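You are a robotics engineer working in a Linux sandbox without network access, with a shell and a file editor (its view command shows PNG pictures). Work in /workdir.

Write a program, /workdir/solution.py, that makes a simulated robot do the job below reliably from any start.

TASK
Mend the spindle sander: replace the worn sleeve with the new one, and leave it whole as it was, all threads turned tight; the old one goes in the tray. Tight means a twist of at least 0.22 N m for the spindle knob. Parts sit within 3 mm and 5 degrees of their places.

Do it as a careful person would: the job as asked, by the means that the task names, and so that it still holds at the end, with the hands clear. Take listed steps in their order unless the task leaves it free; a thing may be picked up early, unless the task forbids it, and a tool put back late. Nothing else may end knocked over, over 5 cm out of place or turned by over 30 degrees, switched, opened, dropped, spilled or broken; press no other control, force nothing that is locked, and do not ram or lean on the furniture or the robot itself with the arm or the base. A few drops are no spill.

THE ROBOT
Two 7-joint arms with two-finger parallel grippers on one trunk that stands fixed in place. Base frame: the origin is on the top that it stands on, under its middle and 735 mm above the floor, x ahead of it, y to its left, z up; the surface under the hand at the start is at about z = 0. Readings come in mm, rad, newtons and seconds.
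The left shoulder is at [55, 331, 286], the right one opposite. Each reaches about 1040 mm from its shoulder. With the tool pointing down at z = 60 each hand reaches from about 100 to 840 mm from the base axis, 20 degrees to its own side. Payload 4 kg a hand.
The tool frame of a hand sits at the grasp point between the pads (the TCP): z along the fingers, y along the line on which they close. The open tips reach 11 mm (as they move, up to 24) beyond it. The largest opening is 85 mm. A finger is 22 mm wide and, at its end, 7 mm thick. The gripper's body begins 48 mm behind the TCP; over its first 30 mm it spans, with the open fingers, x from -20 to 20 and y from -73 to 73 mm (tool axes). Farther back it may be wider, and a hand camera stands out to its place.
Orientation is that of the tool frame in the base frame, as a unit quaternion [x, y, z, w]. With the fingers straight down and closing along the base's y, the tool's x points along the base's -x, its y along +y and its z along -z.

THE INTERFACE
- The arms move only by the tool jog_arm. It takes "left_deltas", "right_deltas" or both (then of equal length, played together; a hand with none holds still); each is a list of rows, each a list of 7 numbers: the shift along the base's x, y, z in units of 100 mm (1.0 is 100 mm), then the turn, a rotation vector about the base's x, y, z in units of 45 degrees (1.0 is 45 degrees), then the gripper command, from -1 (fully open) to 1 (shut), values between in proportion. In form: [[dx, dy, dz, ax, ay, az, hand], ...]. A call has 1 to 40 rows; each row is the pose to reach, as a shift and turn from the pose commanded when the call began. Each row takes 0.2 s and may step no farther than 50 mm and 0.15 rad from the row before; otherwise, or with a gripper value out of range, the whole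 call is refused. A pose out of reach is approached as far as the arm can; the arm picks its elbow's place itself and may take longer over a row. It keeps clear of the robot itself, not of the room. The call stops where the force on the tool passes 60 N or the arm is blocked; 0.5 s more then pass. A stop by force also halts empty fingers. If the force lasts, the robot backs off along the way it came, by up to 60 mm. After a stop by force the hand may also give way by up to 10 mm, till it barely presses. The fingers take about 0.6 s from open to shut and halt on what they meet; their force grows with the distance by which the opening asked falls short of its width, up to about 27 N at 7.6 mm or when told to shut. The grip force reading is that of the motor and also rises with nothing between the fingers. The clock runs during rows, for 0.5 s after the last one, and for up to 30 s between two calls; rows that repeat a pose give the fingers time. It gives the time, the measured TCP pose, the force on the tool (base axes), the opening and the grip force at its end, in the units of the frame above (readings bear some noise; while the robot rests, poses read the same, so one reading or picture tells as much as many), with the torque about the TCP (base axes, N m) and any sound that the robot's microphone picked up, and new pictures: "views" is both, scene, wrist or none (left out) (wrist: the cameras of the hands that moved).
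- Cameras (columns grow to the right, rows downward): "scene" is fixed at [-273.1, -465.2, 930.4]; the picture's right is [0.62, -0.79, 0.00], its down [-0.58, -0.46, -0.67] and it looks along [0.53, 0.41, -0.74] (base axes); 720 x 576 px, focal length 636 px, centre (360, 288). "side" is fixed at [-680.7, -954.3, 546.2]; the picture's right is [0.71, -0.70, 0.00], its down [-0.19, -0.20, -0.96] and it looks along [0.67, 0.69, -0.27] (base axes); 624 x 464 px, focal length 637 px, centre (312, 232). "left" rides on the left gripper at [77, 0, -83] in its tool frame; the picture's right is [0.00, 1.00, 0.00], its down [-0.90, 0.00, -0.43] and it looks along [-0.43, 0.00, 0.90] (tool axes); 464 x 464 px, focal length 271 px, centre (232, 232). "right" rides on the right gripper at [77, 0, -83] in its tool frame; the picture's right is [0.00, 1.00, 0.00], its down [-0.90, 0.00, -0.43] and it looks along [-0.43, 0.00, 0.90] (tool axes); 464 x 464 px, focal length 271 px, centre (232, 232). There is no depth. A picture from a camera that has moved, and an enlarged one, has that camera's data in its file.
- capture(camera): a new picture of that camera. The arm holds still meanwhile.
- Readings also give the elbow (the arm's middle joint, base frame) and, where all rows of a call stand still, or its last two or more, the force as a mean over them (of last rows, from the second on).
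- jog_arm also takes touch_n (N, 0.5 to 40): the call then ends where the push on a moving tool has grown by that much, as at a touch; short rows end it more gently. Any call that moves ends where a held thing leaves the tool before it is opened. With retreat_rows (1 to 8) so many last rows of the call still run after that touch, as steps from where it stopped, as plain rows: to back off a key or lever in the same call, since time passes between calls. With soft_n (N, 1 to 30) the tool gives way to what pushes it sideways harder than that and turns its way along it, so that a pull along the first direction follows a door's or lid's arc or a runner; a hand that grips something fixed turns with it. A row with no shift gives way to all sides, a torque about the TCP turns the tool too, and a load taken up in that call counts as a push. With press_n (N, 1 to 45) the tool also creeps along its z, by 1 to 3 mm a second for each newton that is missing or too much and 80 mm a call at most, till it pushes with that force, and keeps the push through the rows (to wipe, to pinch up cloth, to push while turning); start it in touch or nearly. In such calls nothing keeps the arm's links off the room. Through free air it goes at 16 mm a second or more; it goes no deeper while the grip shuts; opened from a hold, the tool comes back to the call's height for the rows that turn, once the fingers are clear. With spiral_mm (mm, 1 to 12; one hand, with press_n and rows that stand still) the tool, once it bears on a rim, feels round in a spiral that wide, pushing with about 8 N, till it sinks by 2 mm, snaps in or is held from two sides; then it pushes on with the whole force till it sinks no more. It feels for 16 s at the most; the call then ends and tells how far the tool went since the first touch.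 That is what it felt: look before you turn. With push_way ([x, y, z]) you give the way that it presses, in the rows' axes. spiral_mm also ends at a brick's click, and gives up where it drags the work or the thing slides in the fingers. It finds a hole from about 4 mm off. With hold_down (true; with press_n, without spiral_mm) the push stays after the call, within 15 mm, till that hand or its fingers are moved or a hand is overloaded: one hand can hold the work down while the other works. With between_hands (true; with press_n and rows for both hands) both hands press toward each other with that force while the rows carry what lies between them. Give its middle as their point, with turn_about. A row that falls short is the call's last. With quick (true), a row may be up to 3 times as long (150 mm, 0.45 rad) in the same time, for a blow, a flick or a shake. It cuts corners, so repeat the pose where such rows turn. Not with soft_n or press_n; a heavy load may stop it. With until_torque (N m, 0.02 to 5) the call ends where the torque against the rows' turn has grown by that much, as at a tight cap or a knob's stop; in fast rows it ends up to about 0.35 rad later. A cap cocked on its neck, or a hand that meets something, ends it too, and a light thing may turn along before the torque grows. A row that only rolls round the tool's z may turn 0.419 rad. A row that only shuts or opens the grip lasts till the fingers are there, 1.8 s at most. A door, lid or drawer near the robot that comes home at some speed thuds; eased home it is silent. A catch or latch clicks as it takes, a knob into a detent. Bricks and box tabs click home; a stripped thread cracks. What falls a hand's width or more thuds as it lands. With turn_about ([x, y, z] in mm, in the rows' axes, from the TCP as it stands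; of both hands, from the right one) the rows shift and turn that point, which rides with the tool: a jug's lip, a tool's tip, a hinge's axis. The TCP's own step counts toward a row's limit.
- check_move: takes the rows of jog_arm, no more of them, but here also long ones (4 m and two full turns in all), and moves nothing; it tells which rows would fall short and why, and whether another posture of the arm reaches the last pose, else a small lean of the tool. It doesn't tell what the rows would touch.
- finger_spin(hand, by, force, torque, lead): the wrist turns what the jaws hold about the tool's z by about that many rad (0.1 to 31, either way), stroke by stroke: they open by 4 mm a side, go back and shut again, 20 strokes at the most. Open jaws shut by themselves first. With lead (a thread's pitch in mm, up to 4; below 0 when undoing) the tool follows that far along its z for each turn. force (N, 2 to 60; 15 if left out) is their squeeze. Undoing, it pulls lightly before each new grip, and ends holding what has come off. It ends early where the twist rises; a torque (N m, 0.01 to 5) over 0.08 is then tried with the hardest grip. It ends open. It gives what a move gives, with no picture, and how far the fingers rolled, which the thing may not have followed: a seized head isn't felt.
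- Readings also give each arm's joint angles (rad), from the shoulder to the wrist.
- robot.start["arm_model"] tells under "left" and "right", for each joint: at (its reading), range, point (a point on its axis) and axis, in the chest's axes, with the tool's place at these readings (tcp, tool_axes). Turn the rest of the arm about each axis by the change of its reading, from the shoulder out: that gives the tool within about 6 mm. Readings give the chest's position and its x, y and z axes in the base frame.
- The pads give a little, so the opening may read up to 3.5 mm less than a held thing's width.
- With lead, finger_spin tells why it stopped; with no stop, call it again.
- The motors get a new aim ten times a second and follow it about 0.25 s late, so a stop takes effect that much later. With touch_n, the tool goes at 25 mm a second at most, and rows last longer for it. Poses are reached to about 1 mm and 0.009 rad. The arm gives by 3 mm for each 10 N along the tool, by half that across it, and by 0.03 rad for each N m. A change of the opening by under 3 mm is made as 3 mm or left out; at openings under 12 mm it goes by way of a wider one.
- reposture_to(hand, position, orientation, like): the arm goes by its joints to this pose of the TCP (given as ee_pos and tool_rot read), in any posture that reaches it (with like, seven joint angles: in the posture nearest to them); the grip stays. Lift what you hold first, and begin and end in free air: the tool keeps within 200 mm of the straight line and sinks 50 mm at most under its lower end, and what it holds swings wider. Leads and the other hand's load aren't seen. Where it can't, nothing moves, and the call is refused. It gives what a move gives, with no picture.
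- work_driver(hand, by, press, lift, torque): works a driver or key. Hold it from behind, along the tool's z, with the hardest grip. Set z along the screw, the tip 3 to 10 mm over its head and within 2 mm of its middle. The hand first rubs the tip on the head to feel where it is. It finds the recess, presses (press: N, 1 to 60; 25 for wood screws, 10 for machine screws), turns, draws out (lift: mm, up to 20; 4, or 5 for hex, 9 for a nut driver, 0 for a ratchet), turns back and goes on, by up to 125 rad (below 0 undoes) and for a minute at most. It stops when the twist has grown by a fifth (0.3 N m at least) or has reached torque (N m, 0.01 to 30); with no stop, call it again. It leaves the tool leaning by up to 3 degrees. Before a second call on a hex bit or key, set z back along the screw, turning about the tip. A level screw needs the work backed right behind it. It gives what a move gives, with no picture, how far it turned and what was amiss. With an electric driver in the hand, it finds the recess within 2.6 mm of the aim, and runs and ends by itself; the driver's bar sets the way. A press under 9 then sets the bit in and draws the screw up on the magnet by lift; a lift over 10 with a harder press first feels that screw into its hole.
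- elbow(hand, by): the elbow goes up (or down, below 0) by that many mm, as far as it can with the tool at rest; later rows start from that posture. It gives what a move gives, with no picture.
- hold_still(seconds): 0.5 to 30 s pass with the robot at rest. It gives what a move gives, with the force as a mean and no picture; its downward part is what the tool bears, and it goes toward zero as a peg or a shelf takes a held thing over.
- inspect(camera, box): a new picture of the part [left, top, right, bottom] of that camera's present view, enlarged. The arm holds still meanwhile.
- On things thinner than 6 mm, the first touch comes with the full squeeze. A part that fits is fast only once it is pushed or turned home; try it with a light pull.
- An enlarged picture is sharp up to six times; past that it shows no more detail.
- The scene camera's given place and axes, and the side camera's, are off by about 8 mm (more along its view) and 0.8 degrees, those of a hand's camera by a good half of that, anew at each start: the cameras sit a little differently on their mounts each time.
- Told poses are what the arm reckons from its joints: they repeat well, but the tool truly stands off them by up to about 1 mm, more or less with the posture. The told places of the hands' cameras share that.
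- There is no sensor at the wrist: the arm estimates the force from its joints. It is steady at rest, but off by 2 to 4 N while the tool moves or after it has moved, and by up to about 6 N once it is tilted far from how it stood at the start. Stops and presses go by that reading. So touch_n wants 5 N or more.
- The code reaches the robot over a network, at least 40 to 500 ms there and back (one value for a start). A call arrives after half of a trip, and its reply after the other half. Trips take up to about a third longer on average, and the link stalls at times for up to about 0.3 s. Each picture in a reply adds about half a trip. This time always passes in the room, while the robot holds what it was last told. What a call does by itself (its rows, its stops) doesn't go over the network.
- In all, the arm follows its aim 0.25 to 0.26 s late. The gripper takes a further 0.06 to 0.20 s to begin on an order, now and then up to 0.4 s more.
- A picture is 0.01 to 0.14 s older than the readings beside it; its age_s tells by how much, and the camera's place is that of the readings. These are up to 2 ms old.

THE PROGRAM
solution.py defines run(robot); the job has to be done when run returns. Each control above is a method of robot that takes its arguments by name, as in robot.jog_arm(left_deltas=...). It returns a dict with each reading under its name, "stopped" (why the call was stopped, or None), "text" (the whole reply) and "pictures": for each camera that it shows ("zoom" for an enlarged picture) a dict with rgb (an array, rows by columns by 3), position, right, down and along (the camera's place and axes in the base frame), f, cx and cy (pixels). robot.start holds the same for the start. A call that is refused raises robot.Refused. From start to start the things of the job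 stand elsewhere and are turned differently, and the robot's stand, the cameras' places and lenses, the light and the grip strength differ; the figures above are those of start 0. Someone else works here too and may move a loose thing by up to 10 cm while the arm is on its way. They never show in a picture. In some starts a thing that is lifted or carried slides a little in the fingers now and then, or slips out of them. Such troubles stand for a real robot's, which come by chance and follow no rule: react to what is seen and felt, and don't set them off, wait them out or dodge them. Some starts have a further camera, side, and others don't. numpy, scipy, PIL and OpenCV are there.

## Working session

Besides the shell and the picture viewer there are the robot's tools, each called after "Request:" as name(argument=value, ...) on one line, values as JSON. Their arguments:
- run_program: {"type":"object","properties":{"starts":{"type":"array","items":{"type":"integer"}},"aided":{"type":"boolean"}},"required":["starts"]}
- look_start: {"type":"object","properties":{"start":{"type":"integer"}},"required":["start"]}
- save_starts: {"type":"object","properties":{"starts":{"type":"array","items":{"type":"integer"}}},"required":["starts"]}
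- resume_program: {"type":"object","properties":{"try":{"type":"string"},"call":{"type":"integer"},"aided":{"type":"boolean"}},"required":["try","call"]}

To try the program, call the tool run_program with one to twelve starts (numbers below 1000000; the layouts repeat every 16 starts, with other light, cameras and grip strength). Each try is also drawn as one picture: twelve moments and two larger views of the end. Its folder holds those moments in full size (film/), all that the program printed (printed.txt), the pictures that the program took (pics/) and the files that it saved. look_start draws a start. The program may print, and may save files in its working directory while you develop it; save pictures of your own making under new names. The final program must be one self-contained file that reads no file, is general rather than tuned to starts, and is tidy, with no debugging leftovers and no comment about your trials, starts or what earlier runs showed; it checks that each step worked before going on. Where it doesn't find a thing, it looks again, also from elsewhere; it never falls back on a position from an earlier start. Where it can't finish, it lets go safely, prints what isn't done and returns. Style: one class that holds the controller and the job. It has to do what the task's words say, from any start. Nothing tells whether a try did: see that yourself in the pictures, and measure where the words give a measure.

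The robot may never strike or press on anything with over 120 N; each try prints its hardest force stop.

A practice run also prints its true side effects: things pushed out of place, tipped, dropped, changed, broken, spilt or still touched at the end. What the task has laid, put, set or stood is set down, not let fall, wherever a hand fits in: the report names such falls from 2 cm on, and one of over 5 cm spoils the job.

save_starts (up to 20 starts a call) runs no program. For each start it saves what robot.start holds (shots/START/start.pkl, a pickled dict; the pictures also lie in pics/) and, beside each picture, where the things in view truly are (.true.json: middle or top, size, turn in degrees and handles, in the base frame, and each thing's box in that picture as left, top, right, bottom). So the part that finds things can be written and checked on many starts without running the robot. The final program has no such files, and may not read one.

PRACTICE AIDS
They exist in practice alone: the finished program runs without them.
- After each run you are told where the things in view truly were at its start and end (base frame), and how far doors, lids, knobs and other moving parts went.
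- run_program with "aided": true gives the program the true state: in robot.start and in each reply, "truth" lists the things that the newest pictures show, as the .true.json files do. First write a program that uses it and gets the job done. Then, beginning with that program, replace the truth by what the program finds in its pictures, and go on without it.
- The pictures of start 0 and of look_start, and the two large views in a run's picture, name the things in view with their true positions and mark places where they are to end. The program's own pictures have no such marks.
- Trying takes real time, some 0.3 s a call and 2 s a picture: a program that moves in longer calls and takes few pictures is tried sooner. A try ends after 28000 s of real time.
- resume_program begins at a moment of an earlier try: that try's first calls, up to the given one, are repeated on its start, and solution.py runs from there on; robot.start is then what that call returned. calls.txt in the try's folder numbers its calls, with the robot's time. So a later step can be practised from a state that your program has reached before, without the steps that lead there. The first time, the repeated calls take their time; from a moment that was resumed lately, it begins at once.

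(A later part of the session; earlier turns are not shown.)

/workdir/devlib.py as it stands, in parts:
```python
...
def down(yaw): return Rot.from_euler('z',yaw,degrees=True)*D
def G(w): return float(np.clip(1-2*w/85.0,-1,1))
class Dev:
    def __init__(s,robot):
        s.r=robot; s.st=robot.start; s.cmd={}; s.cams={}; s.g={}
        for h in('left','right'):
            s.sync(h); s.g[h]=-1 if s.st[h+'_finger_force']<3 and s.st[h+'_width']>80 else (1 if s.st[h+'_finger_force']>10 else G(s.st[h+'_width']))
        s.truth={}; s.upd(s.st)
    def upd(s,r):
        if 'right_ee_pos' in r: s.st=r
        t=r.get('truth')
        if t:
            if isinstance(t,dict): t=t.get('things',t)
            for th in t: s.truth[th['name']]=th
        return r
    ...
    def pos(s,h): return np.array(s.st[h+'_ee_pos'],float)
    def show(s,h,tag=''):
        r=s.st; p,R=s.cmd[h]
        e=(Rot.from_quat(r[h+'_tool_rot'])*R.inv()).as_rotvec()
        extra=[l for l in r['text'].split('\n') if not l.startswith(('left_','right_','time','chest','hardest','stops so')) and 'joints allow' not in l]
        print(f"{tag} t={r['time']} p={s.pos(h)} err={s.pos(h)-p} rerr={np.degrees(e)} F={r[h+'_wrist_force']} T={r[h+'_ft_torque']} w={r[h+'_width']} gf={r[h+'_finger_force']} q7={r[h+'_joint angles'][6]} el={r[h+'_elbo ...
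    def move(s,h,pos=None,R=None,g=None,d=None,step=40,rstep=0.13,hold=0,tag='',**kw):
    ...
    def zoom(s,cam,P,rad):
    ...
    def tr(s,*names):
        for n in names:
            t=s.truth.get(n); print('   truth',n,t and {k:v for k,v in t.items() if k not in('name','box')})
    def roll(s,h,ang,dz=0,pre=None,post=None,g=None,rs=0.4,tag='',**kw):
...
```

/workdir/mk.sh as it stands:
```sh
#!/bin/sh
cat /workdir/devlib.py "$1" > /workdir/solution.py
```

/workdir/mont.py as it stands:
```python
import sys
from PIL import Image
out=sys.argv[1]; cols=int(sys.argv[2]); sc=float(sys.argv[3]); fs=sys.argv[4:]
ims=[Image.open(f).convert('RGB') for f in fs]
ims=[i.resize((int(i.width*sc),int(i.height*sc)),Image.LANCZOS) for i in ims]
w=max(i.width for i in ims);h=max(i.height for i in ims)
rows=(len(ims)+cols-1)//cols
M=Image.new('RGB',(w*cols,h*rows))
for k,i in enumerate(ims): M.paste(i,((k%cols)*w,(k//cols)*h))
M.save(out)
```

```bash
cd /workdir; python3 - <<'E'
s=open('devlib.py').read()
s=s.replace("rs=0.4,","rs=0.2,")
s=s.replace("""        print(f"{tag} t=""","""        print(f"{tag} t=""")
s=s.replace("class Dev:","""import builtins
_log=open('log.txt','w')
def print(*a): builtins.print(*a,file=_log,flush=True)
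class Dev:""")
s=s.replace("print('   truth',n,t and {k:v for k,v in t.items() if k not in('name','box')})","print('   truth',n,t and [v for k,v in t.items() if k not in('name','box')])")
s=s.replace("""f"{tag} t={r['time']} p={s.pos(h)} err={s.pos(h)-p} rerr={np.degrees(e)} F={r[h+'_wrist_force']} T={r[h+'_ft_torque']} w={r[h+'_width']} gf={r[h+'_finger_force']} q7={r[h+'_joint angles'][6]} el={r[h+'_elbow']} \"""","""f"{tag} t={r['time']} p={r[h+'_ee_pos']} e={np.round(s.pos(h)-p,1).tolist()} re={np.degrees(e)[2]:.1f} F={r[h+'_wrist_force']} Tz={r[h+'_ft_torque'][2]} w={r[h+'_width']} gf={r[h+'_finger_force']} elx={r[h+'_elbow'][0]:.0f}\"""")
open('devlib.py','w').write(s)
E
cat > e6.py <<'E'
def run(robot):
    d=Dev(robot); h='right'
    yaw=-7.0; u=np.array([np.cos(np.radians(yaw)),np.sin(np.radians(yaw)),0]); v=np.array([-u[1],u[0],0])
    S=np.array([186,32,0.])
    d.move('left',[250,480,430])
    d.move(h,S+[0,0,220],down(-97),tag='over knob',g=G(58),views='wrist')
    d.roll(h,-162,tag='wind')
    d.move(h,S+[0,0,166],tag='at knob',step=20,views='wrist')
    for i in range(12):
        d.roll(h,288,dz=1.2,tag='turn',pre=4,g=1)
        z=d.pos(h)[2]
        r=d.move(h,d=[0,0,3],tag='pull')
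        if d.pos(h)[2]-z>2.0: break
        d.move(h,d=[0,0,-3],tag='back')
        d.roll(h,-288,tag='wind',g=G(56),pre=3)
    d.move(h,d=[0,0,25],tag='lift',views='wrist')
    d.zoom('side',S+[0,0,165],50); d.tr('spindle knob')
    d.roll(h,-126,tag='wind')
    def put(P,z,name):
        d.move(h,P+[0,0,d.cmd[h][0][2]],tag='carry')
        d.move(h,P+[0,0,z+4],tag='down')
        d.move(h,P+[0,0,z-3],tag='touch',touch_n=6,step=2)
        d.move(h,g=G(d.st[h+'_width']+16),tag='open',hold=2)
        d.move(h,d=[0,0,40],tag='up',views='wrist'); d.tr(name)
        d.move(h,P+[0,0,200],tag='up')
    put(S-65*u+70*v,32+32,'spindle knob')
    d.move(h,S+[0,0,190],down(-97),tag='over collar',g=G(44),views='wrist')
    d.zoom('side',S+[0,0,130],40)
    d.move(h,S+[0,0,145.5],tag='at collar',step=20)
    d.move(h,g=1,tag='shut',hold=2,views='wrist'); d.zoom('side',S+[0,0,130],40)
    d.move(h,S+[0,0,195],tag='lift',step=10,views='wrist'); d.tr('brass collar')
    put(S+72*v,32+25.5,'brass collar')
    d.move(h,S+[0,0,190],down(-97),tag='over washer',g=G(62),views='wrist')
    d.move(h,S+[0,0,134.5],tag='at washer',step=20)
    d.move(h,g=1,tag='shut',hold=2,views='wrist'); d.zoom('side',S+[0,0,130],40)
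    d.move(h,S+[0,0,195],tag='lift',step=10,views='wrist'); d.tr('drum washer')
    put(S-40*u+140*v,22.5,'drum washer')
    d.move(h,S+[0,0,190],down(-97),tag='over sleeve',g=G(62),views='wrist')
    d.zoom('scene',S+[0,0,120],40)
    d.move(h,S+[0,0,108],tag='at sleeve',step=20)
    d.move(h,g=1,tag='shut',hold=2,views='wrist'); d.zoom('side',S+[0,0,110],60)
    d.move(h,d=[0,0,10],tag='lift',step=4,hold=2,views='wrist'); d.tr('worn sleeve','rubber drum')
    d.move(h,d=[0,0,30],tag='lift',step=8,hold=2); d.zoom('side',S+[0,0,90],80);d.tr('worn sleeve','rubber drum')
E
./mk.sh e6.py
```

```text
(no output)
```

Request:
resume_program(try="004_start0", call=23, aided=true)

```text
start 0: the program ran to its end; ended at 209 s after 76 calls; force stops 0; side effects: spindle worn sleeve is still touched; picture: runs/010_start0/film.png
truly, at the start (base frame, mm): new sleeve middle [59.0, -134.0, 37.0], turned -141.0 degrees; drum washer middle [186.0, 32.0, 116.0], turned -97.0 degrees; brass collar middle [186.0, 32.0, 127.0], turned -97.0 degrees; spindle guard middle [218.0, 29.0, 101.0], turned -97.0 degrees; spindle knob middle [186.0, 32.0, 147.0], turned -97.0 degrees; worn sleeve middle [186.0, 32.0, 73.0], turned -97.0 degrees; worn tray top [268.0, 259.0, 6.0], turned -97.0 degrees; leaflet middle [292.0, -322.0, 133.0], turned -97.0 degrees; tray middle [268.0, 259.0, 18.0], turned -97.0 degrees
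truly, at the end (base frame, mm): rubber drum middle [186.0, 32.0, 74.0], turned -97.0 degrees; new sleeve middle [59.0, -134.0, 37.0], turned -141.0 degrees; drum washer middle [162.0, 176.0, 4.0], turned -96.0 degrees; brass collar middle [194.0, 104.0, 39.0], turned -96.0 degrees; spindle guard middle [311.0, 134.0, 69.0], turned -97.0 degrees; spindle knob middle [129.0, 109.0, 45.0], turned -77.0 degrees; worn sleeve middle [186.0, 33.0, 113.0], turned -97.0 degrees; worn tray top [268.0, 259.0, 6.0], turned -97.0 degrees; tray middle [268.0, 259.0, 18.0], turned -97.0 degrees; leaflet middle [292.0, -322.0, 133.0], turned -97.0 degrees
```

```bash
cd /workdir; R=$(ls -d runs/* | tail -1); ls $R; tail -52 $R/log.txt | cut -c1-170; grep -c ^turn $R/log.txt; grep ^turn $R/log.txt | head -2; ls $R/pics | grep png | tr '\n' ' '
```

```text
calls.txt
film
film.png
log.txt
pics
printed.txt
solution.py
pull t=125.3 p=[186.7, 31.8, 173.0] e=[0.7, -0.2, -3.2] re=-0.0 F=[1.1, -1.3, -7.1] Tz=0.19 w=40.0 gf=26.9 elx=166 []
back t=126.1 p=[186.6, 31.8, 173.0] e=[0.6, -0.2, -0.2] re=-0.0 F=[0.3, -3.7, -0.4] Tz=0.18 w=40.0 gf=26.6 elx=166 []
wind t=133.0 p=[186.1, 32.3, 173.2] e=[0.1, 0.3, 0.0] re=0.1 F=[-2.0, -1.1, -1.0] Tz=0.04 w=55.9 gf=0.1 elx=36 []
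turn t=140.0 p=[187.2, 32.1, 174.5] e=[1.2, 0.1, 0.1] re=0.1 F=[3.5, 0.6, -0.1] Tz=0.01 w=40.0 gf=26.2 elx=165 []
pull t=140.8 p=[187.2, 32.1, 174.5] e=[1.2, 0.1, -2.9] re=0.3 F=[3.7, 2.9, -6.8] Tz=0.03 w=40.0 gf=26.7 elx=165 []
back t=141.7 p=[187.2, 32.1, 174.5] e=[1.2, 0.1, 0.1] re=0.3 F=[3.2, 1.1, -0.1] Tz=0.03 w=40.0 gf=27.0 elx=165 []
wind t=148.3 p=[185.8, 31.6, 173.8] e=[-0.2, -0.4, -0.6] re=-0.2 F=[-0.1, -1.4, 0.6] Tz=-0.12 w=55.9 gf=0.1 elx=37 []
turn t=155.3 p=[186.1, 31.9, 175.3] e=[0.1, -0.1, -0.3] re=0.4 F=[0.4, -1.4, -0.9] Tz=0.07 w=40.0 gf=26.7 elx=163 []
pull t=156.2 p=[186.1, 31.7, 178.2] e=[0.1, -0.3, -0.4] re=0.2 F=[0.6, -1.3, -1.7] Tz=-0.05 w=40.0 gf=26.8 elx=162 []
lift t=157.0 p=[185.5, 32.1, 203.3] e=[-0.5, 0.1, -0.3] re=0.2 F=[-0.5, -1.3, 0.0] Tz=-0.12 w=40.0 gf=26.7 elx=154 []
   truth spindle knob [[185.0, 32.0, 184.0], [40.0, 38.0, 26.0], 49.0, 0, [171.0, 197.0]]
wind t=160.3 p=[186.2, 31.8, 203.3] e=[0.2, -0.2, -0.3] re=0.2 F=[-1.5, -1.8, -2.0] Tz=-0.07 w=40.0 gf=26.8 elx=110 []
carry t=161.6 p=[130.3, 109.5, 202.9] e=[0.3, 0.1, -0.7] re=0.2 F=[0.4, -1.4, 0.9] Tz=0.01 w=40.0 gf=26.8 elx=99 []
down t=163.0 p=[130.5, 109.5, 67.7] e=[0.5, 0.1, -0.3] re=0.2 F=[-0.4, 0.8, 0.7] Tz=0.06 w=40.0 gf=26.9 elx=114 []
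touch t=164.8 p=[130.2, 109.5, 63.9] e=[0.2, 0.1, 2.9] re=0.2 F=[0.1, -0.8, -0.2] Tz=0.07 w=40.0 gf=26.3 elx=115 ["stopped in row 4 (right hand): the force on the tool ch
open t=166.6 p=[130.2, 109.5, 63.8] e=[0.0, 0.0, -0.1] re=0.0 F=[0.0, -0.5, -0.8] Tz=0.08 w=55.9 gf=0.0 elx=115 []
up t=167.6 p=[130.3, 109.0, 104.1] e=[0.1, -0.5, 0.2] re=0.0 F=[0.4, -0.2, 0.5] Tz=0.0 w=55.6 gf=0.1 elx=111 []
   truth spindle knob [[129.0, 109.0, 45.0], [40.0, 38.0, 26.0], -77.0, 0, [32.0, 58.0]]
up t=169.1 p=[129.5, 109.5, 200.5] e=[-0.5, 0.1, 0.5] re=0.0 F=[-0.1, -0.1, -0.8] Tz=-0.01 w=55.6 gf=0.1 elx=103 []
over collar t=170.3 p=[185.9, 31.0, 189.6] e=[-0.1, -1.0, -0.4] re=0.2 F=[-0.4, -1.8, -0.5] Tz=0.14 w=43.7 gf=0.0 elx=115 []
at collar t=172.1 p=[185.5, 31.4, 145.2] e=[-0.5, -0.6, -0.3] re=-0.3 F=[-1.0, -0.5, 0.2] Tz=0.07 w=43.7 gf=0.0 elx=126 []
shut t=173.5 p=[186.0, 31.6, 145.2] e=[0.0, -0.4, -0.3] re=-0.4 F=[0.9, -0.4, 1.1] Tz=-0.04 w=26.0 gf=27.1 elx=126 []
lift t=175.4 p=[185.7, 31.5, 195.4] e=[-0.3, -0.5, 0.4] re=-0.3 F=[-0.7, -0.5, -0.2] Tz=0.11 w=26.0 gf=26.8 elx=111 []
   truth brass collar [[185.0, 32.0, 177.0], [26.0, 26.0, 14.0], -96.0, 0, [170.0, 184.0]]
carry t=176.7 p=[194.8, 103.3, 194.7] e=[0.0, -0.2, -0.3] re=-0.3 F=[0.2, -1.6, -1.4] Tz=0.0 w=26.0 gf=26.6 elx=126 []
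down t=178.1 p=[194.4, 102.9, 61.4] e=[-0.4, -0.6, -0.1] re=-0.3 F=[-0.6, -1.7, -0.2] Tz=-0.03 w=26.0 gf=26.9 elx=151 []
touch t=179.8 p=[195.0, 103.5, 57.5] e=[0.2, 0.0, 3.0] re=-0.3 F=[-0.8, -1.7, -0.8] Tz=0.11 w=26.0 gf=27.3 elx=153 ["stopped in row 4 (right hand): the force on the tool 
open t=181.3 p=[195.0, 103.5, 57.4] e=[0.0, 0.0, -0.1] re=0.0 F=[-0.9, -1.6, -1.2] Tz=0.09 w=42.1 gf=0.0 elx=153 []
up t=182.3 p=[194.7, 102.9, 97.3] e=[-0.3, -0.6, -0.2] re=-0.1 F=[-0.7, -0.5, -0.9] Tz=0.16 w=42.1 gf=0.0 elx=146 []
   truth brass collar [[194.0, 104.0, 39.0], [26.0, 26.0, 14.0], -96.0, 0, [32.0, 46.0]]
up t=183.8 p=[194.6, 103.1, 200.2] e=[-0.2, -0.4, 0.2] re=-0.0 F=[-0.5, -1.0, 0.4] Tz=0.12 w=42.1 gf=0.1 elx=129 []
over washer t=184.8 p=[185.9, 31.3, 190.4] e=[-0.1, -0.7, 0.4] re=0.2 F=[-0.8, 0.1, -1.0] Tz=-0.08 w=61.9 gf=0.1 elx=118 []
at washer t=186.2 p=[186.2, 31.5, 134.4] e=[0.2, -0.5, -0.1] re=0.2 F=[0.3, -1.2, 1.6] Tz=0.18 w=61.9 gf=0.0 elx=132 []
shut t=187.8 p=[186.4, 31.7, 134.6] e=[0.4, -0.3, 0.1] re=0.2 F=[0.1, -0.3, 1.3] Tz=0.02 w=46.0 gf=27.2 elx=131 []
lift t=190.1 p=[185.2, 31.2, 195.8] e=[-0.8, -0.8, 0.8] re=0.2 F=[0.2, -1.2, -1.4] Tz=0.08 w=46.0 gf=26.7 elx=114 []
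   truth drum washer [[185.0, 32.0, 178.0], [46.0, 46.0, 8.0], -96.0, 2, [173.0, 183.0]]
carry t=191.8 p=[163.3, 175.8, 194.9] e=[-0.1, -0.0, -0.1] re=0.4 F=[-1.5, 0.9, -1.0] Tz=0.06 w=46.0 gf=27.1 elx=125 []
down t=193.4 p=[163.0, 176.0, 26.8] e=[-0.4, 0.2, 0.3] re=0.2 F=[-1.4, 0.2, -0.8] Tz=0.03 w=46.0 gf=26.8 elx=138 []
touch t=195.2 p=[162.7, 175.9, 22.8] e=[-0.7, 0.1, 3.3] re=0.2 F=[-0.5, -0.5, 0.6] Tz=0.03 w=46.0 gf=27.1 elx=139 ["stopped in row 4 (right hand): the force on the tool c
open t=196.6 p=[162.7, 175.9, 22.8] e=[0.0, 0.0, 0.0] re=0.0 F=[-0.4, -0.1, -0.2] Tz=0.03 w=61.9 gf=0.1 elx=139 []
up t=197.7 p=[163.0, 175.1, 62.9] e=[0.3, -0.8, 0.1] re=0.0 F=[0.2, -1.4, -2.2] Tz=0.07 w=61.9 gf=0.1 elx=136 []
   truth drum washer [[162.0, 176.0, 4.0], [46.0, 46.0, 8.0], -96.0, 0, [0.0, 8.0]]
up t=199.2 p=[163.9, 174.9, 200.2] e=[0.5, -0.9, 0.2] re=0.0 F=[-2.3, 1.9, 0.0] Tz=0.12 w=61.9 gf=0.0 elx=125 []
over sleeve t=200.6 p=[186.1, 31.3, 189.9] e=[0.1, -0.7, -0.1] re=0.2 F=[0.1, -1.4, 0.0] Tz=-0.05 w=61.9 gf=0.0 elx=119 []
at sleeve t=202.8 p=[186.8, 31.2, 107.4] e=[0.8, -0.8, -0.6] re=0.2 F=[-0.4, -2.6, 0.0] Tz=0.14 w=61.9 gf=0.1 elx=138 []
shut t=204.4 p=[186.6, 31.6, 107.9] e=[0.6, -0.4, -0.1] re=0.2 F=[-0.2, -2.3, -1.2] Tz=0.12 w=41.6 gf=26.4 elx=137 []
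lift t=206.3 p=[186.4, 31.3, 117.6] e=[0.4, -0.7, -0.4] re=0.2 F=[0.3, -1.7, -1.1] Tz=-0.02 w=41.6 gf=26.3 elx=135 []
   truth worn sleeve [[186.0, 32.0, 83.0], [43.0, 43.0, 74.0], -97.0, 0, [46.0, 120.0]]
   truth rubber drum [[186.0, 32.0, 74.0], [37.0, 37.0, 76.0], -97.0, 0, [36.0, 112.0]]
lift t=208.3 p=[186.5, 31.8, 147.6] e=[0.5, -0.2, -0.4] re=0.2 F=[0.8, -2.0, 0.5] Tz=0.03 w=41.6 gf=26.4 elx=128 []
   truth worn sleeve [[186.0, 33.0, 113.0], [43.0, 43.0, 74.0], -97.0, 0, [76.0, 150.0]]
   truth rubber drum [[186.0, 32.0, 74.0], [37.0, 37.0, 76.0], -97.0, 0, [36.0, 112.0]]
8
turn t=47.2 p=[186.1, 31.7, 166.9] e=[0.1, -0.3, -0.3] re=0.1 F=[-0.1, -0.5, 1.1] Tz=0.0 w=40.0 gf=26.6 elx=165 []
turn t=62.5 p=[186.5, 31.8, 168.6] e=[0.5, -0.2, 0.2] re=0.3 F=[0.8, -0.3, -0.7] Tz=0.16 w=40.0 gf=26.6 elx=165 []
033_right.png 036_right.png 082_right.png 083_side.png 084_zoom.png 091_right.png 093_right.png 094_zoom.png 096_right.png 098_zoom.png 099_right.png 104_right.png 107_right.png 109_right.png 110_zoom.png 111_right.png 117_right.png 119_right.png 120_scene.png 121_zoom.png 123_right.png 124_zoom.png 125_right.png 127_zoom.png 
```

```bash
cd /workdir; python3 mont.py pics/m1.png 4 1 runs/010_start0/pics/{033_right,082_right,091_right,093_right,099_right,104_right,107_right,111_right,117_right,119_right,123_right,125_right}.png; python3 mont.py pics/m2.png 3 0.85 runs/010_start0/pics/{084,094,110,121,124,127}_zoom.png
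```

```text
(no output)
```

View /workdir/pics/m1.png

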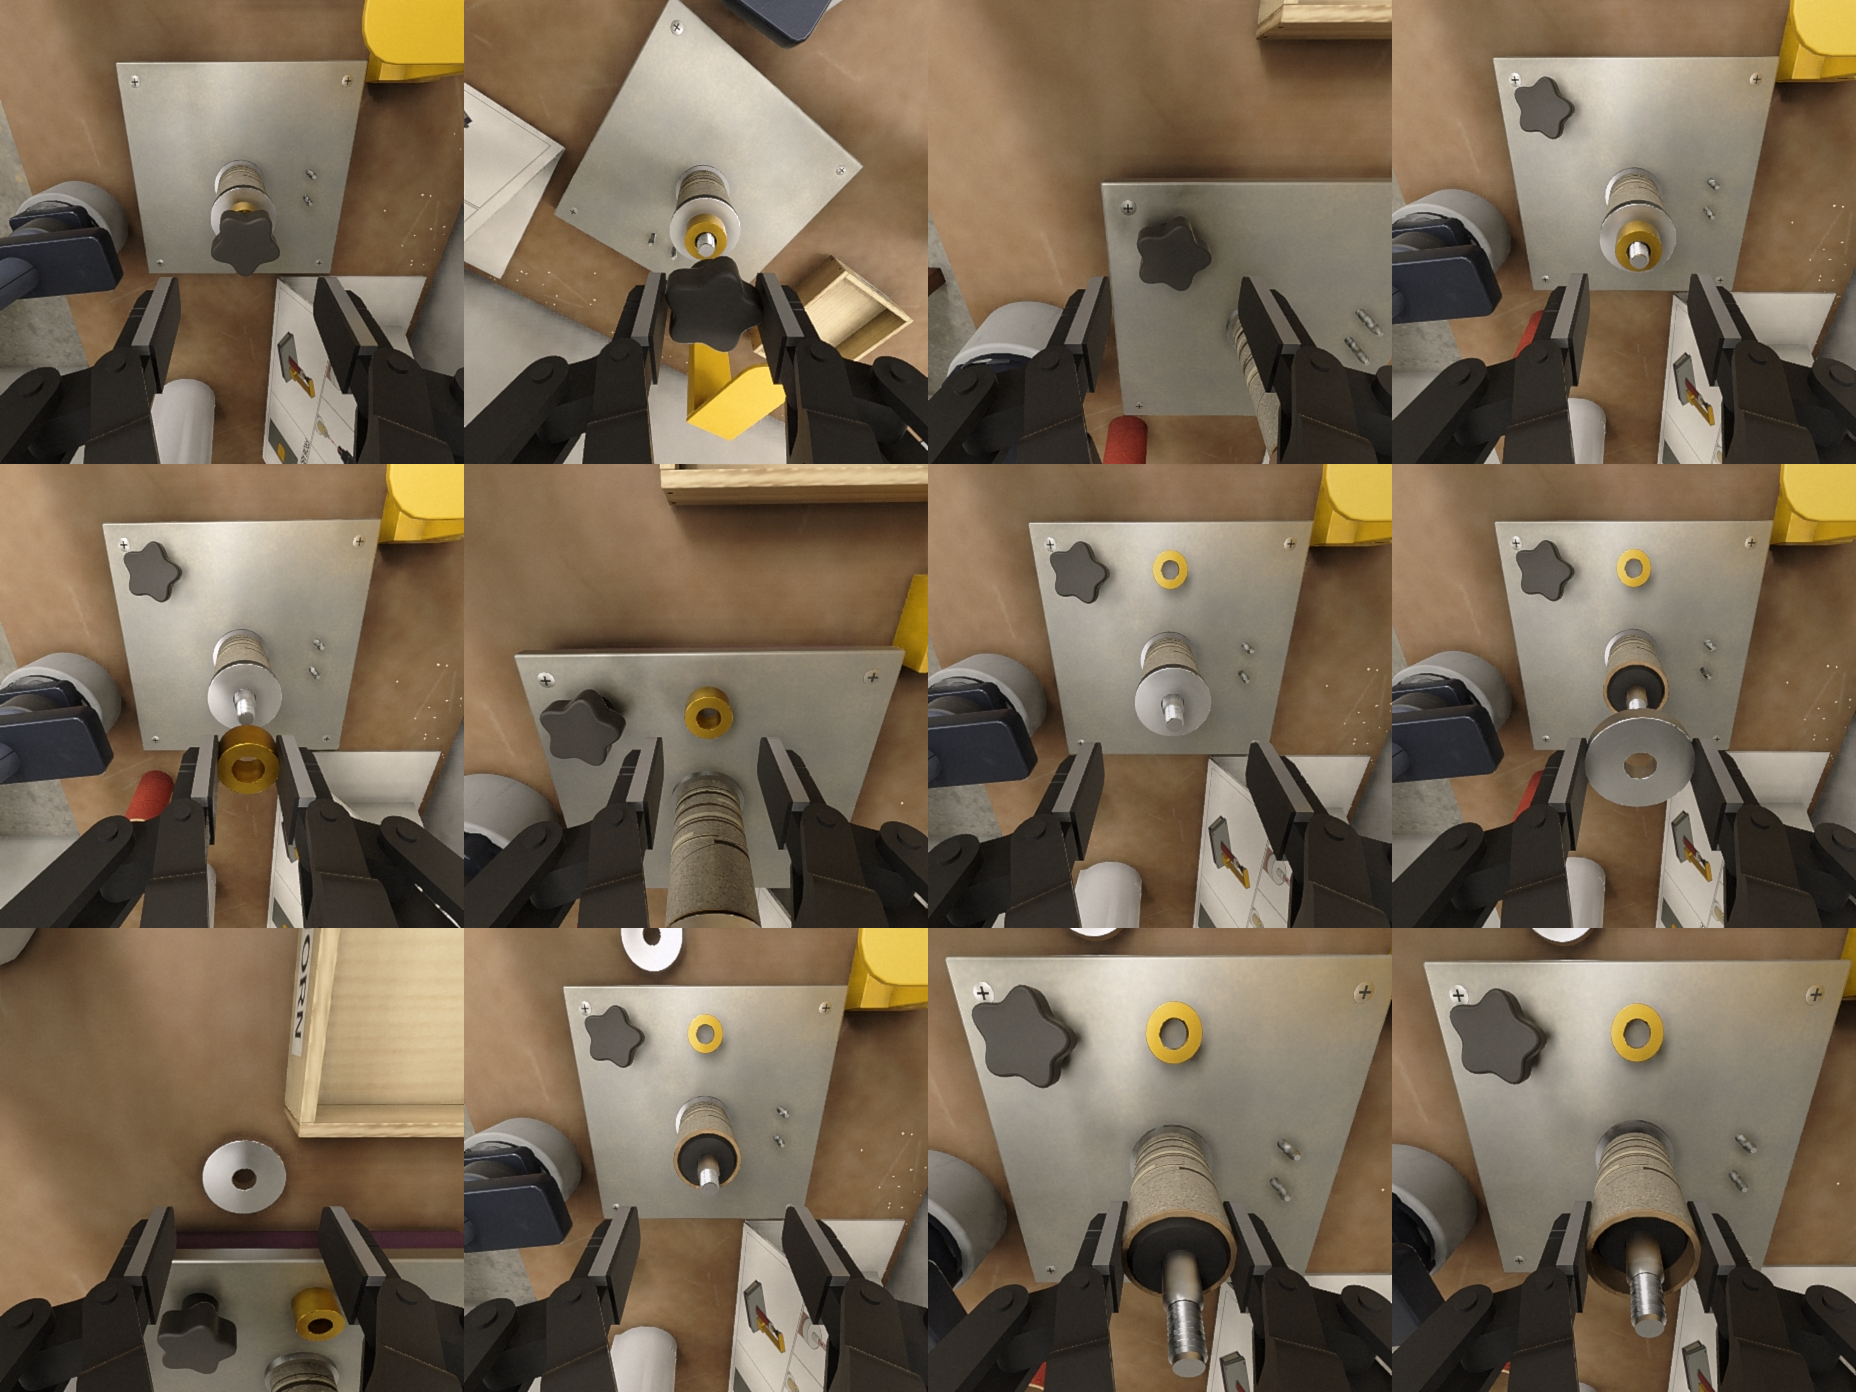

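View /workdir/pics/m2.png

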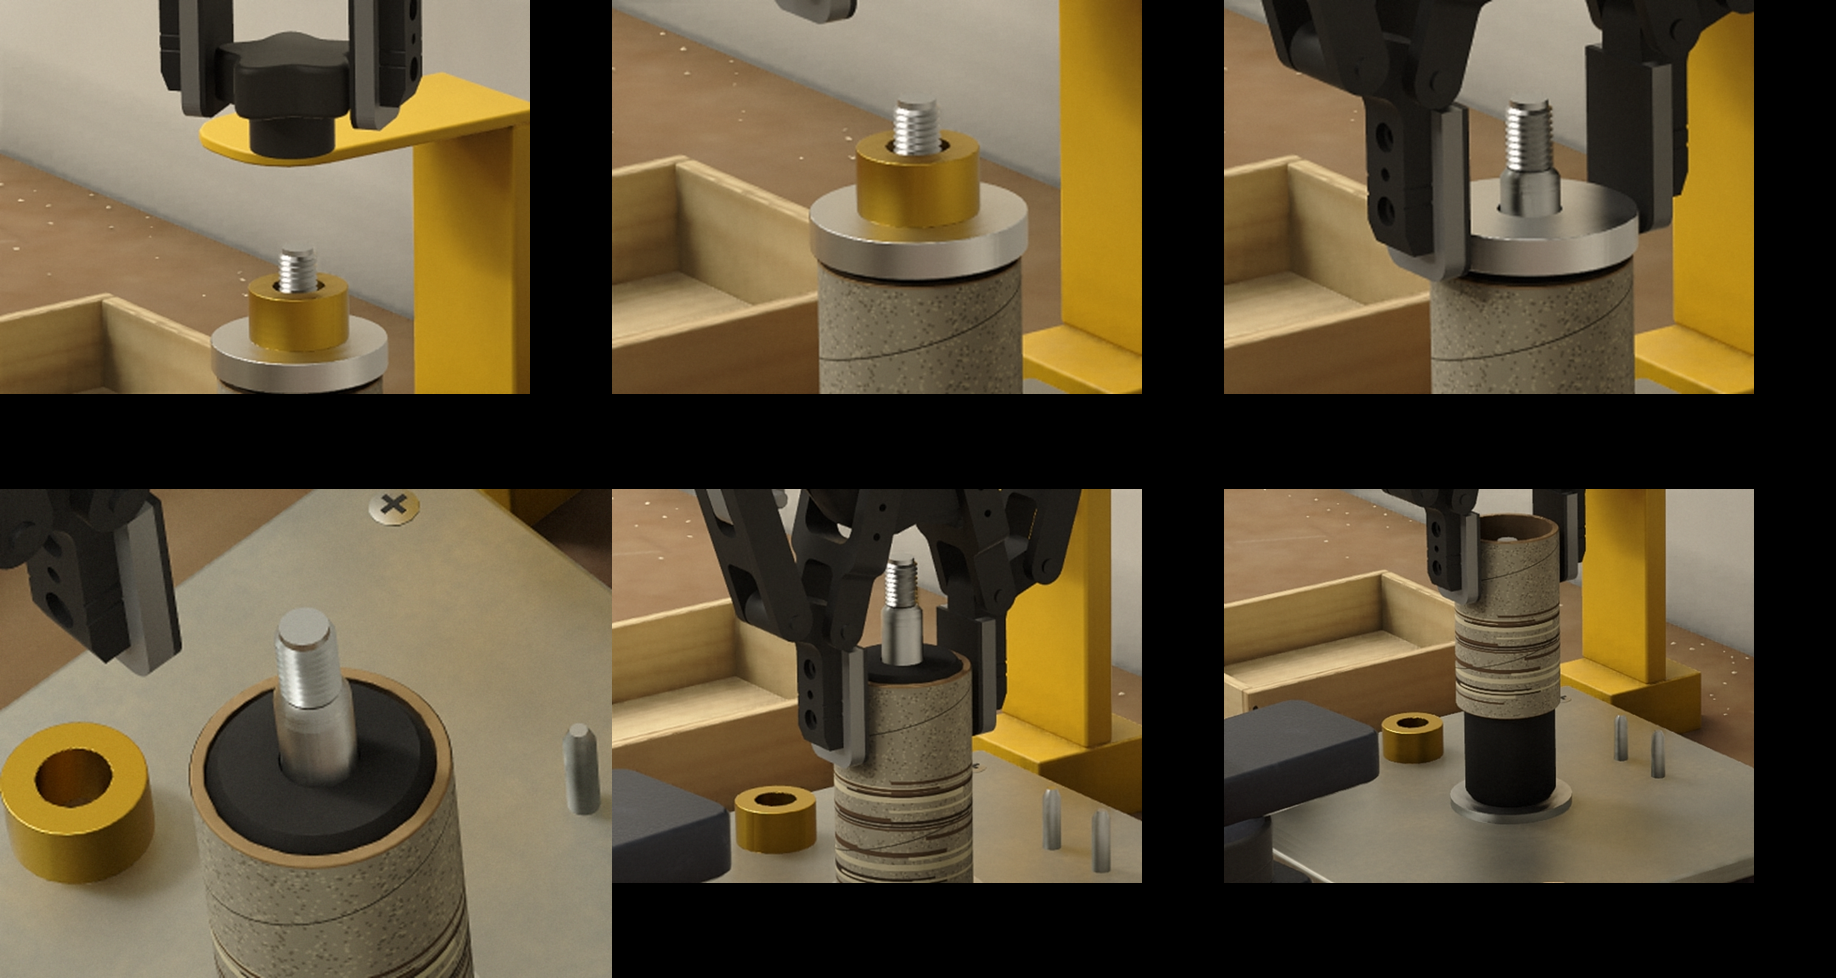

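```bash
cd /workdir; tail -1 runs/010_start0/calls.txt; sed -i 's/\[e\[:230\] for e in extra\]/[e.replace("the force on the tool changed by as much as was asked; the commanded pose now lies on the row'"'"'s line, as far along as the tool got","TOUCH")[:230] for e in extra]/' devlib.py; cat > e7.py <<'E'
def run(robot):
    d=Dev(robot); h='right'
    yaw=-7.0; u=np.array([np.cos(np.radians(yaw)),np.sin(np.radians(yaw)),0]); v=np.array([-u[1],u[0],0])
    S=np.array([186,32,0.])
    d.cmd[h]=(S+[0,0,148],down(-97))
    def tol(name,ztouch,depth,offs):
        for o in offs:
            d.move(h,S+o[0]*u+o[1]*v+[0,0,ztouch+4],down(-97),tag=f' {name} over {o}')
            d.move(h,d=[0,0,-4-depth],tag=f'{name} in {o}',touch_n=8,step=3)
            d.tr(name)
            d.move(h,[*d.cmd[h][0][:2],ztouch+4],tag=' out')
    d.move(h,S+[0,0,190],tag='up')
    tol('worn sleeve',184,20,[(1.5,0),(2.5,0),(0,1.5),(0,2.5),(3.5,0)])
    d.move(h,S+[0,0,188]); d.move(h,S+[0,0,104],touch_n=8,step=5,tag='seat')
    d.move(h,g=G(62),hold=2); d.move(h,S+[0,0,200],views='wrist'); d.tr('worn sleeve')
    def get(P,z,w,R=down(-97)):
        d.move(h,P+[0,0,200],R,g=G(w),tag=' over'); d.move(h,P+[0,0,z],tag=' at'); d.move(h,g=1,hold=2,tag='shut'); d.move(h,P+[0,0,200],tag=' up')
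    get(S-40*u+140*v,22.8,62)
    tol('drum washer',167,10,[(1.5,0),(2.5,0),(0,2.0),(3.5,0)])
    d.move(h,S+[0,0,171]); d.move(h,S+[0,0,130],touch_n=8,step=5,tag='seat')
    d.move(h,g=G(62),hold=2); d.move(h,S+[0,0,200],views='wrist'); d.tr('drum washer')
    get(S+72*v,57.5,44)
    tol('brass collar',169.5,8,[(2.5,0),(0,2.0)])
    d.move(h,S+[0,0,173]); d.move(h,S+[0,0,141],touch_n=8,step=5,tag='seat')
    d.move(h,g=G(44),hold=2); d.move(h,S+[0,0,200],views='wrist'); d.tr('brass collar')
    get(S-65*u+70*v,63.8,56,down(-97))
    d.move(h,S+[0,0,200],views='wrist'); d.tr('spindle knob')
    d.roll(h,125)
    d.move(h,S+[0,0,182],views='wrist'); d.tr('spindle knob')
E
./mk.sh e7.py
```

```text
99 208.4 s inspect
```

Request:
resume_program(try="010_start0", call=99, aided=true)

```text
start 0: the program ran to its end; ended at 295 s after 61 calls; force stops 0; side effects: spindle knob is still touched; picture: runs/011_start0/film.png
truly, at the start (base frame, mm): new sleeve middle [59.0, -134.0, 37.0], turned -141.0 degrees; drum washer middle [186.0, 32.0, 116.0], turned -97.0 degrees; brass collar middle [186.0, 32.0, 127.0], turned -97.0 degrees; spindle guard middle [218.0, 29.0, 101.0], turned -97.0 degrees; spindle knob middle [186.0, 32.0, 147.0], turned -97.0 degrees; worn sleeve middle [186.0, 32.0, 73.0], turned -97.0 degrees; worn tray top [268.0, 259.0, 6.0], turned -97.0 degrees; leaflet middle [292.0, -322.0, 133.0], turned -97.0 degrees; tray middle [268.0, 259.0, 18.0], turned -97.0 degrees
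truly, at the end (base frame, mm): rubber drum middle [186.0, 32.0, 74.0], turned -96.0 degrees; new sleeve middle [59.0, -134.0, 37.0], turned -141.0 degrees; drum washer middle [186.0, 32.0, 116.0], turned -96.0 degrees; brass collar middle [186.0, 32.0, 127.0], turned -95.0 degrees; spindle guard middle [311.0, 134.0, 69.0], turned -97.0 degrees; spindle knob middle [184.0, 32.0, 163.0], turned 48.0 degrees; worn sleeve middle [185.0, 32.0, 73.0], turned -97.0 degrees; worn tray top [268.0, 259.0, 6.0], turned -97.0 degrees; tray middle [268.0, 259.0, 18.0], turned -97.0 degrees; leaflet middle [292.0, -322.0, 133.0], turned -97.0 degrees
```

```bash
cd /workdir; R=$(ls -d runs/* | tail -1); grep -v '^ [a-z]' $R/log.txt | cut -c1-190; tail -1 $R/calls.txt
```

```text
up t=209.5 p=[186.5, 31.4, 190.3] e=[0.5, -0.6, 0.3] re=0.1 F=[-0.4, -0.7, -0.8] Tz=0.01 w=41.6 gf=26.8 elx=119 []
worn sleeve in (1.5, 0) t=212.8 p=[187.9, 31.7, 163.7] e=[0.4, -0.1, -0.3] re=0.2 F=[-1.1, -1.2, -0.4] Tz=0.26 w=41.6 gf=26.1 elx=126 []
   truth worn sleeve [[187.0, 32.0, 129.0], [43.0, 43.0, 74.0], -97.0, 0, [92.0, 166.0]]
worn sleeve in (2.5, 0) t=216.9 p=[188.3, 31.2, 163.8] e=[-0.2, -0.5, -0.2] re=0.2 F=[-2.2, -1.5, 0.7] Tz=0.12 w=41.6 gf=27.4 elx=127 []
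   truth worn sleeve [[188.0, 32.0, 129.0], [43.0, 43.0, 74.0], -97.0, 1, [92.0, 166.0]]
worn sleeve in (0, 1.5) t=221.0 p=[186.6, 33.0, 163.8] e=[0.4, -0.5, -0.2] re=0.2 F=[-0.3, -0.6, -1.7] Tz=0.21 w=41.6 gf=26.2 elx=127 []
   truth worn sleeve [[186.0, 34.0, 129.0], [43.0, 43.0, 74.0], -97.0, 1, [91.0, 166.0]]
worn sleeve in (0, 2.5) t=225.2 p=[186.9, 33.6, 163.9] e=[0.6, -0.9, -0.1] re=0.2 F=[0.1, -1.5, 0.3] Tz=0.19 w=41.6 gf=26.7 elx=124 []
   truth worn sleeve [[186.0, 34.0, 129.0], [43.0, 43.0, 74.0], -97.0, 2, [91.0, 167.0]]
worn sleeve in (3.5, 0) t=228.4 p=[190.3, 31.3, 184.2] e=[0.8, -0.3, 20.2] re=0.2 F=[-0.7, -0.1, -0.1] Tz=0.08 w=41.6 gf=26.5 elx=120 ['stopped in row 5 (right hand): TOUCH']
   truth worn sleeve [[190.0, 32.0, 149.0], [43.0, 43.0, 74.0], -97.0, 2, [112.0, 187.0]]
seat t=234.3 p=[185.8, 31.6, 107.8] e=[-0.2, -0.4, 3.8] re=0.0 F=[0.7, 0.7, 2.6] Tz=0.14 w=41.6 gf=26.3 elx=139 ['stopped in row 17 (right hand): TOUCH']
   truth worn sleeve [[185.0, 32.0, 73.0], [43.0, 43.0, 74.0], -97.0, 0, [36.0, 110.0]]
shut t=242.1 p=[163.1, 175.7, 22.9] e=[-0.3, -0.1, 0.1] re=-0.3 F=[0.0, -1.1, -0.2] Tz=0.07 w=46.0 gf=26.8 elx=145 []
drum washer in (1.5, 0) t=246.9 p=[187.2, 31.8, 156.9] e=[-0.3, -0.0, -0.1] re=-0.3 F=[0.0, -1.0, -1.7] Tz=0.09 w=46.0 gf=26.7 elx=129 []
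   truth drum washer [[187.0, 32.0, 138.0], [46.0, 46.0, 8.0], -96.0, 0, [134.0, 142.0]]
drum washer in (2.5, 0) t=250.2 p=[188.3, 31.5, 156.9] e=[-0.2, -0.2, -0.1] re=-0.3 F=[0.5, -0.8, 1.5] Tz=0.03 w=46.0 gf=26.6 elx=130 []
   truth drum washer [[188.0, 32.0, 138.0], [46.0, 46.0, 8.0], -96.0, 0, [134.0, 142.0]]
drum washer in (0, 2.0) t=253.6 p=[186.3, 33.8, 157.0] e=[0.1, -0.2, 0.0] re=-0.3 F=[-0.3, 0.0, -0.6] Tz=0.23 w=46.0 gf=26.9 elx=129 []
   truth drum washer [[186.0, 34.0, 138.0], [46.0, 46.0, 8.0], -96.0, 0, [134.0, 142.0]]
drum washer in (3.5, 0) t=256.9 p=[189.2, 31.6, 156.7] e=[-0.3, 0.0, -0.3] re=-0.3 F=[0.6, -1.6, -0.5] Tz=0.01 w=46.0 gf=26.8 elx=131 []
   truth drum washer [[188.0, 32.0, 138.0], [46.0, 46.0, 8.0], -96.0, 0, [134.0, 142.0]]
seat t=261.1 p=[186.4, 31.8, 134.7] e=[0.4, -0.2, 4.7] re=-0.3 F=[0.0, -1.1, -0.5] Tz=0.05 w=46.0 gf=27.2 elx=136 ['stopped in row 9 (right hand): TOUCH']
   truth drum washer [[186.0, 32.0, 116.0], [46.0, 46.0, 8.0], -96.0, 0, [112.0, 120.0]]
shut t=268.1 p=[194.6, 103.7, 57.3] e=[-0.2, 0.2, -0.2] re=0.1 F=[0.8, -0.6, -0.4] Tz=-0.03 w=26.0 gf=26.6 elx=165 []
brass collar in (2.5, 0) t=273.9 p=[188.4, 32.1, 161.5] e=[-0.1, 0.4, 0.0] re=0.1 F=[-2.5, -1.0, -0.8] Tz=0.07 w=26.0 gf=26.9 elx=133 []
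   truth brass collar [[188.0, 33.0, 143.0], [26.0, 26.0, 14.0], -96.0, 0, [136.0, 151.0]]
brass collar in (0, 2.0) t=277.3 p=[186.2, 34.9, 169.2] e=[-0.0, 0.9, 7.7] re=0.1 F=[-0.6, 1.6, -0.5] Tz=0.08 w=26.0 gf=26.8 elx=131 ['stopped in row 5 (right hand): TOUCH']
   truth brass collar [[185.0, 36.0, 152.0], [26.0, 26.0, 14.0], -96.0, 7, [143.0, 160.0]]
seat t=281.3 p=[186.5, 31.6, 145.0] e=[0.5, -0.4, 4.0] re=-0.0 F=[0.1, 0.1, -1.2] Tz=0.0 w=26.0 gf=27.0 elx=136 ['stopped in row 7 (right hand): TOUCH']
   truth brass collar [[186.0, 32.0, 127.0], [26.0, 26.0, 14.0], -95.0, 0, [120.0, 134.0]]
shut t=288.4 p=[128.7, 109.4, 64.1] e=[-1.3, 0.0, 0.3] re=0.1 F=[0.9, -1.3, -0.5] Tz=0.01 w=40.0 gf=26.6 elx=134 []
   truth spindle knob [[184.0, 31.0, 181.0], [40.0, 38.0, 26.0], -77.0, 2, [167.0, 195.0]]
   truth spindle knob [[184.0, 32.0, 163.0], [40.0, 38.0, 26.0], 48.0, 2, [149.0, 176.0]]
160 294.8 s jog_arm
```

```bash
cd /workdir; cat > e8.py <<'E'
def run(robot):
    d=Dev(robot); h='right'
    S=np.array([186,32,0.])
    d.cmd[h]=(S+[0,0,182],down(28))
    d.move(h,S+[1,0,178],tag='centre'); d.tr('spindle knob')
    d.move(h,d=[0,0,-8],touch_n=6,step=2,tag='touch'); d.tr('spindle knob')
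    d.zoom('side',S+[0,0,150],40)
    for k in range(4):
        d.roll(h,-72,tag='in',press_n=6); d.tr('spindle knob')
    z=d.pos(h)[2]
    d.move(h,d=[0,0,3],tag='pull'); d.tr('spindle knob')
    if d.pos(h)[2]-z>2: return
    d.move(h,d=[0,0,-3],tag='back')
    for i in range(9):
        d.roll(h,288,tag='wind',g=G(56),pre=3)
        r=d.roll(h,-288,dz=-1.2,tag='turn',pre=4,g=1,until_torque=0.15); d.tr('spindle knob')
        if r['stopped']: break
    d.upd(robot.hold_still(seconds=1)); d.show(h,'still')
    for i in range(5):
        d.roll(h,-3,tag='nudge',post=3);d.tr('spindle knob')
        if abs(d.st['right_ft_torque'][2])>0.5: break
E
./mk.sh e8.py
```

```text
(no output)
```

Request:
resume_program(try="011_start0", call=160, aided=true)

```text
start 0: the program ran to its end; ended at 331 s after 18 calls; force stops 0; side effects: spindle knob is still touched; picture: runs/012_start0/film.png
truly, at the start (base frame, mm): new sleeve middle [59.0, -134.0, 37.0], turned -141.0 degrees; drum washer middle [186.0, 32.0, 116.0], turned -97.0 degrees; brass collar middle [186.0, 32.0, 127.0], turned -97.0 degrees; spindle guard middle [218.0, 29.0, 101.0], turned -97.0 degrees; spindle knob middle [186.0, 32.0, 147.0], turned -97.0 degrees; worn sleeve middle [186.0, 32.0, 73.0], turned -97.0 degrees; worn tray top [268.0, 259.0, 6.0], turned -97.0 degrees; leaflet middle [292.0, -322.0, 133.0], turned -97.0 degrees; tray middle [268.0, 259.0, 18.0], turned -97.0 degrees
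truly, at the end (base frame, mm): rubber drum middle [186.0, 32.0, 74.0], turned -96.0 degrees; new sleeve middle [59.0, -134.0, 37.0], turned -141.0 degrees; drum washer middle [186.0, 32.0, 116.0], turned -96.0 degrees; brass collar middle [186.0, 32.0, 127.0], turned -95.0 degrees; spindle guard middle [311.0, 134.0, 69.0], turned -97.0 degrees; spindle knob middle [186.0, 32.0, 154.0], turned -48.0 degrees; worn sleeve middle [185.0, 32.0, 73.0], turned -97.0 degrees; worn tray top [268.0, 259.0, 6.0], turned -97.0 degrees; tray middle [268.0, 259.0, 18.0], turned -97.0 degrees; leaflet middle [292.0, -322.0, 133.0], turned -97.0 degrees
```

```bash
cd /workdir; R=$(ls -d runs/* | tail -1); grep -v '^ [a-z]' $R/log.txt | cut -c1-290; tail -1 $R/calls.txt
```

```text
centre t=295.8 p=[186.2, 31.8, 178.4] e=[-0.8, -0.2, 0.4] re=0.1 F=[-0.8, -0.6, -2.1] Tz=0.15 w=40.0 gf=26.8 elx=187 []
   truth spindle knob [[186.0, 32.0, 160.0], [40.0, 38.0, 26.0], 48.0, 2, [146.0, 174.0]]
touch t=297.2 p=[186.6, 31.9, 174.7] e=[-0.4, -0.1, 4.7] re=0.1 F=[-1.6, -2.2, 1.4] Tz=0.01 w=40.0 gf=26.9 elx=190 ['stopped in row 4 (right hand): TOUCH']
   truth spindle knob [[186.0, 32.0, 156.0], [40.0, 38.0, 26.0], 49.0, 0, [143.0, 169.0]]
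in t=300.2 p=[186.6, 32.2, 174.5] e=[0.0, 0.3, -0.2] re=0.1 F=[-1.2, -2.2, 4.2] Tz=0.2 w=40.0 gf=26.6 elx=151 []
   truth spindle knob [[186.0, 32.0, 156.0], [40.0, 38.0, 26.0], -24.0, 0, [143.0, 169.0]]
in t=302.7 p=[186.8, 32.3, 174.2] e=[0.2, 0.1, -0.3] re=-0.1 F=[-0.5, -2.4, 6.9] Tz=0.08 w=40.0 gf=27.6 elx=120 []
   truth spindle knob [[186.0, 32.0, 155.0], [40.0, 38.0, 26.0], -96.0, 0, [142.0, 168.0]]
in t=305.2 p=[186.9, 32.1, 173.9] e=[0.1, -0.2, -0.3] re=-0.5 F=[0.8, -4.0, 3.9] Tz=0.08 w=40.0 gf=26.8 elx=93 []
   truth spindle knob [[186.0, 32.0, 155.0], [40.0, 38.0, 26.0], -168.0, 0, [142.0, 168.0]]
in t=307.8 p=[186.7, 32.0, 173.6] e=[-0.2, -0.1, -0.3] re=0.4 F=[1.8, -5.9, 6.4] Tz=0.08 w=40.0 gf=26.1 elx=65 []
   truth spindle knob [[186.0, 32.0, 155.0], [40.0, 38.0, 26.0], 120.0, 0, [142.0, 168.0]]
pull t=308.6 p=[186.7, 32.0, 173.6] e=[0.0, 0.0, -3.0] re=0.0 F=[2.5, -4.2, -0.2] Tz=0.07 w=40.0 gf=27.0 elx=65 []
   truth spindle knob [[186.0, 32.0, 155.0], [40.0, 38.0, 26.0], 120.0, 0, [142.0, 168.0]]
back t=309.4 p=[186.7, 32.0, 173.6] e=[0.0, 0.0, 0.0] re=0.0 F=[2.0, -5.4, 4.3] Tz=0.07 w=40.0 gf=27.1 elx=65 []
wind t=316.7 p=[186.4, 31.8, 171.1] e=[-0.3, -0.2, -2.5] re=0.3 F=[-0.1, 0.0, 0.1] Tz=0.04 w=55.6 gf=0.0 elx=203 []
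turn t=321.9 p=[187.1, 32.3, 170.3] e=[0.4, 0.3, -2.1] re=134.3 F=[1.3, -0.2, -2.5] Tz=0.06 w=39.5 gf=26.6 elx=124 ['stopped in row 19 (right hand): the torque grew by the amount asked; the commanded pose is now the measured one']
   truth spindle knob [[186.0, 32.0, 154.0], [40.0, 38.0, 26.0], -33.0, 0, [141.0, 167.0]]
still t=323.5 p=[187.1, 32.3, 170.3] e=[0.0, 0.0, 0.0] re=0.2 F=[0.5, -0.6, -2.4] Tz=0.08 w=39.5 gf=27.2 elx=124 []
nudge t=324.9 p=[187.1, 32.3, 170.2] e=[0.0, 0.0, -0.1] re=0.5 F=[0.1, -0.6, -1.0] Tz=0.09 w=39.5 gf=26.5 elx=123 []
   truth spindle knob [[186.0, 32.0, 154.0], [40.0, 38.0, 26.0], -35.0, 0, [141.0, 167.0]]
nudge t=326.4 p=[187.1, 32.3, 170.2] e=[0.0, 0.0, -0.1] re=0.4 F=[-0.9, -0.3, -1.9] Tz=0.13 w=39.5 gf=26.1 elx=122 []
   truth spindle knob [[186.0, 32.0, 154.0], [40.0, 38.0, 26.0], -39.0, 0, [141.0, 167.0]]
nudge t=327.8 p=[187.1, 32.3, 170.2] e=[0.0, 0.0, -0.1] re=0.4 F=[-0.3, -0.6, 0.2] Tz=0.08 w=39.5 gf=27.1 elx=121 []
   truth spindle knob [[186.0, 32.0, 154.0], [40.0, 38.0, 26.0], -42.0, 0, [141.0, 167.0]]
nudge t=329.2 p=[187.2, 32.3, 170.2] e=[0.1, 0.0, -0.1] re=0.3 F=[-0.1, -1.4, 0.5] Tz=-0.02 w=39.5 gf=27.0 elx=120 []
   truth spindle knob [[186.0, 32.0, 154.0], [40.0, 38.0, 26.0], -45.0, 0, [141.0, 167.0]]
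nudge t=330.7 p=[187.2, 32.2, 170.2] e=[0.1, -0.1, -0.1] re=0.4 F=[1.5, -1.4, 0.8] Tz=0.09 w=39.5 gf=26.9 elx=119 []
   truth spindle knob [[186.0, 32.0, 154.0], [40.0, 38.0, 26.0], -48.0, 0, [141.0, 167.0]]
178 330.7 s jog_arm
```

```bash
cd /workdir; cat > e8.py <<'E'
def run(robot):
    d=Dev(robot); h='right'
    S=np.array([186,32,0.])
    d.move(h,g=G(56),hold=2)
    d.move(h,S+[0,0,172.5],down(-122))
    d.roll(h,144)
    for i in range(9):
        r=d.roll(h,-288,dz=-1.2,tag='turn',pre=4,g=1,until_torque=0.3); d.tr('spindle knob')
        if r['stopped']: break
        d.roll(h,288,tag='wind',g=G(56),pre=3)
    d.upd(robot.hold_still(seconds=1)); d.show(h,'still')
    for i in range(8):
        d.roll(h,-3,tag='nudge',post=2);d.tr('spindle knob')
        if abs(d.st['right_ft_torque'][2])>0.7: break
    d.upd(robot.hold_still(seconds=2)); d.show(h,'still')
    d.move(h,g=G(56),hold=3,tag='open');d.tr('spindle knob')
    d.upd(robot.hold_still(seconds=1)); d.show(h,'still')
E
./mk.sh e8.py
```

```text
(no output)
```

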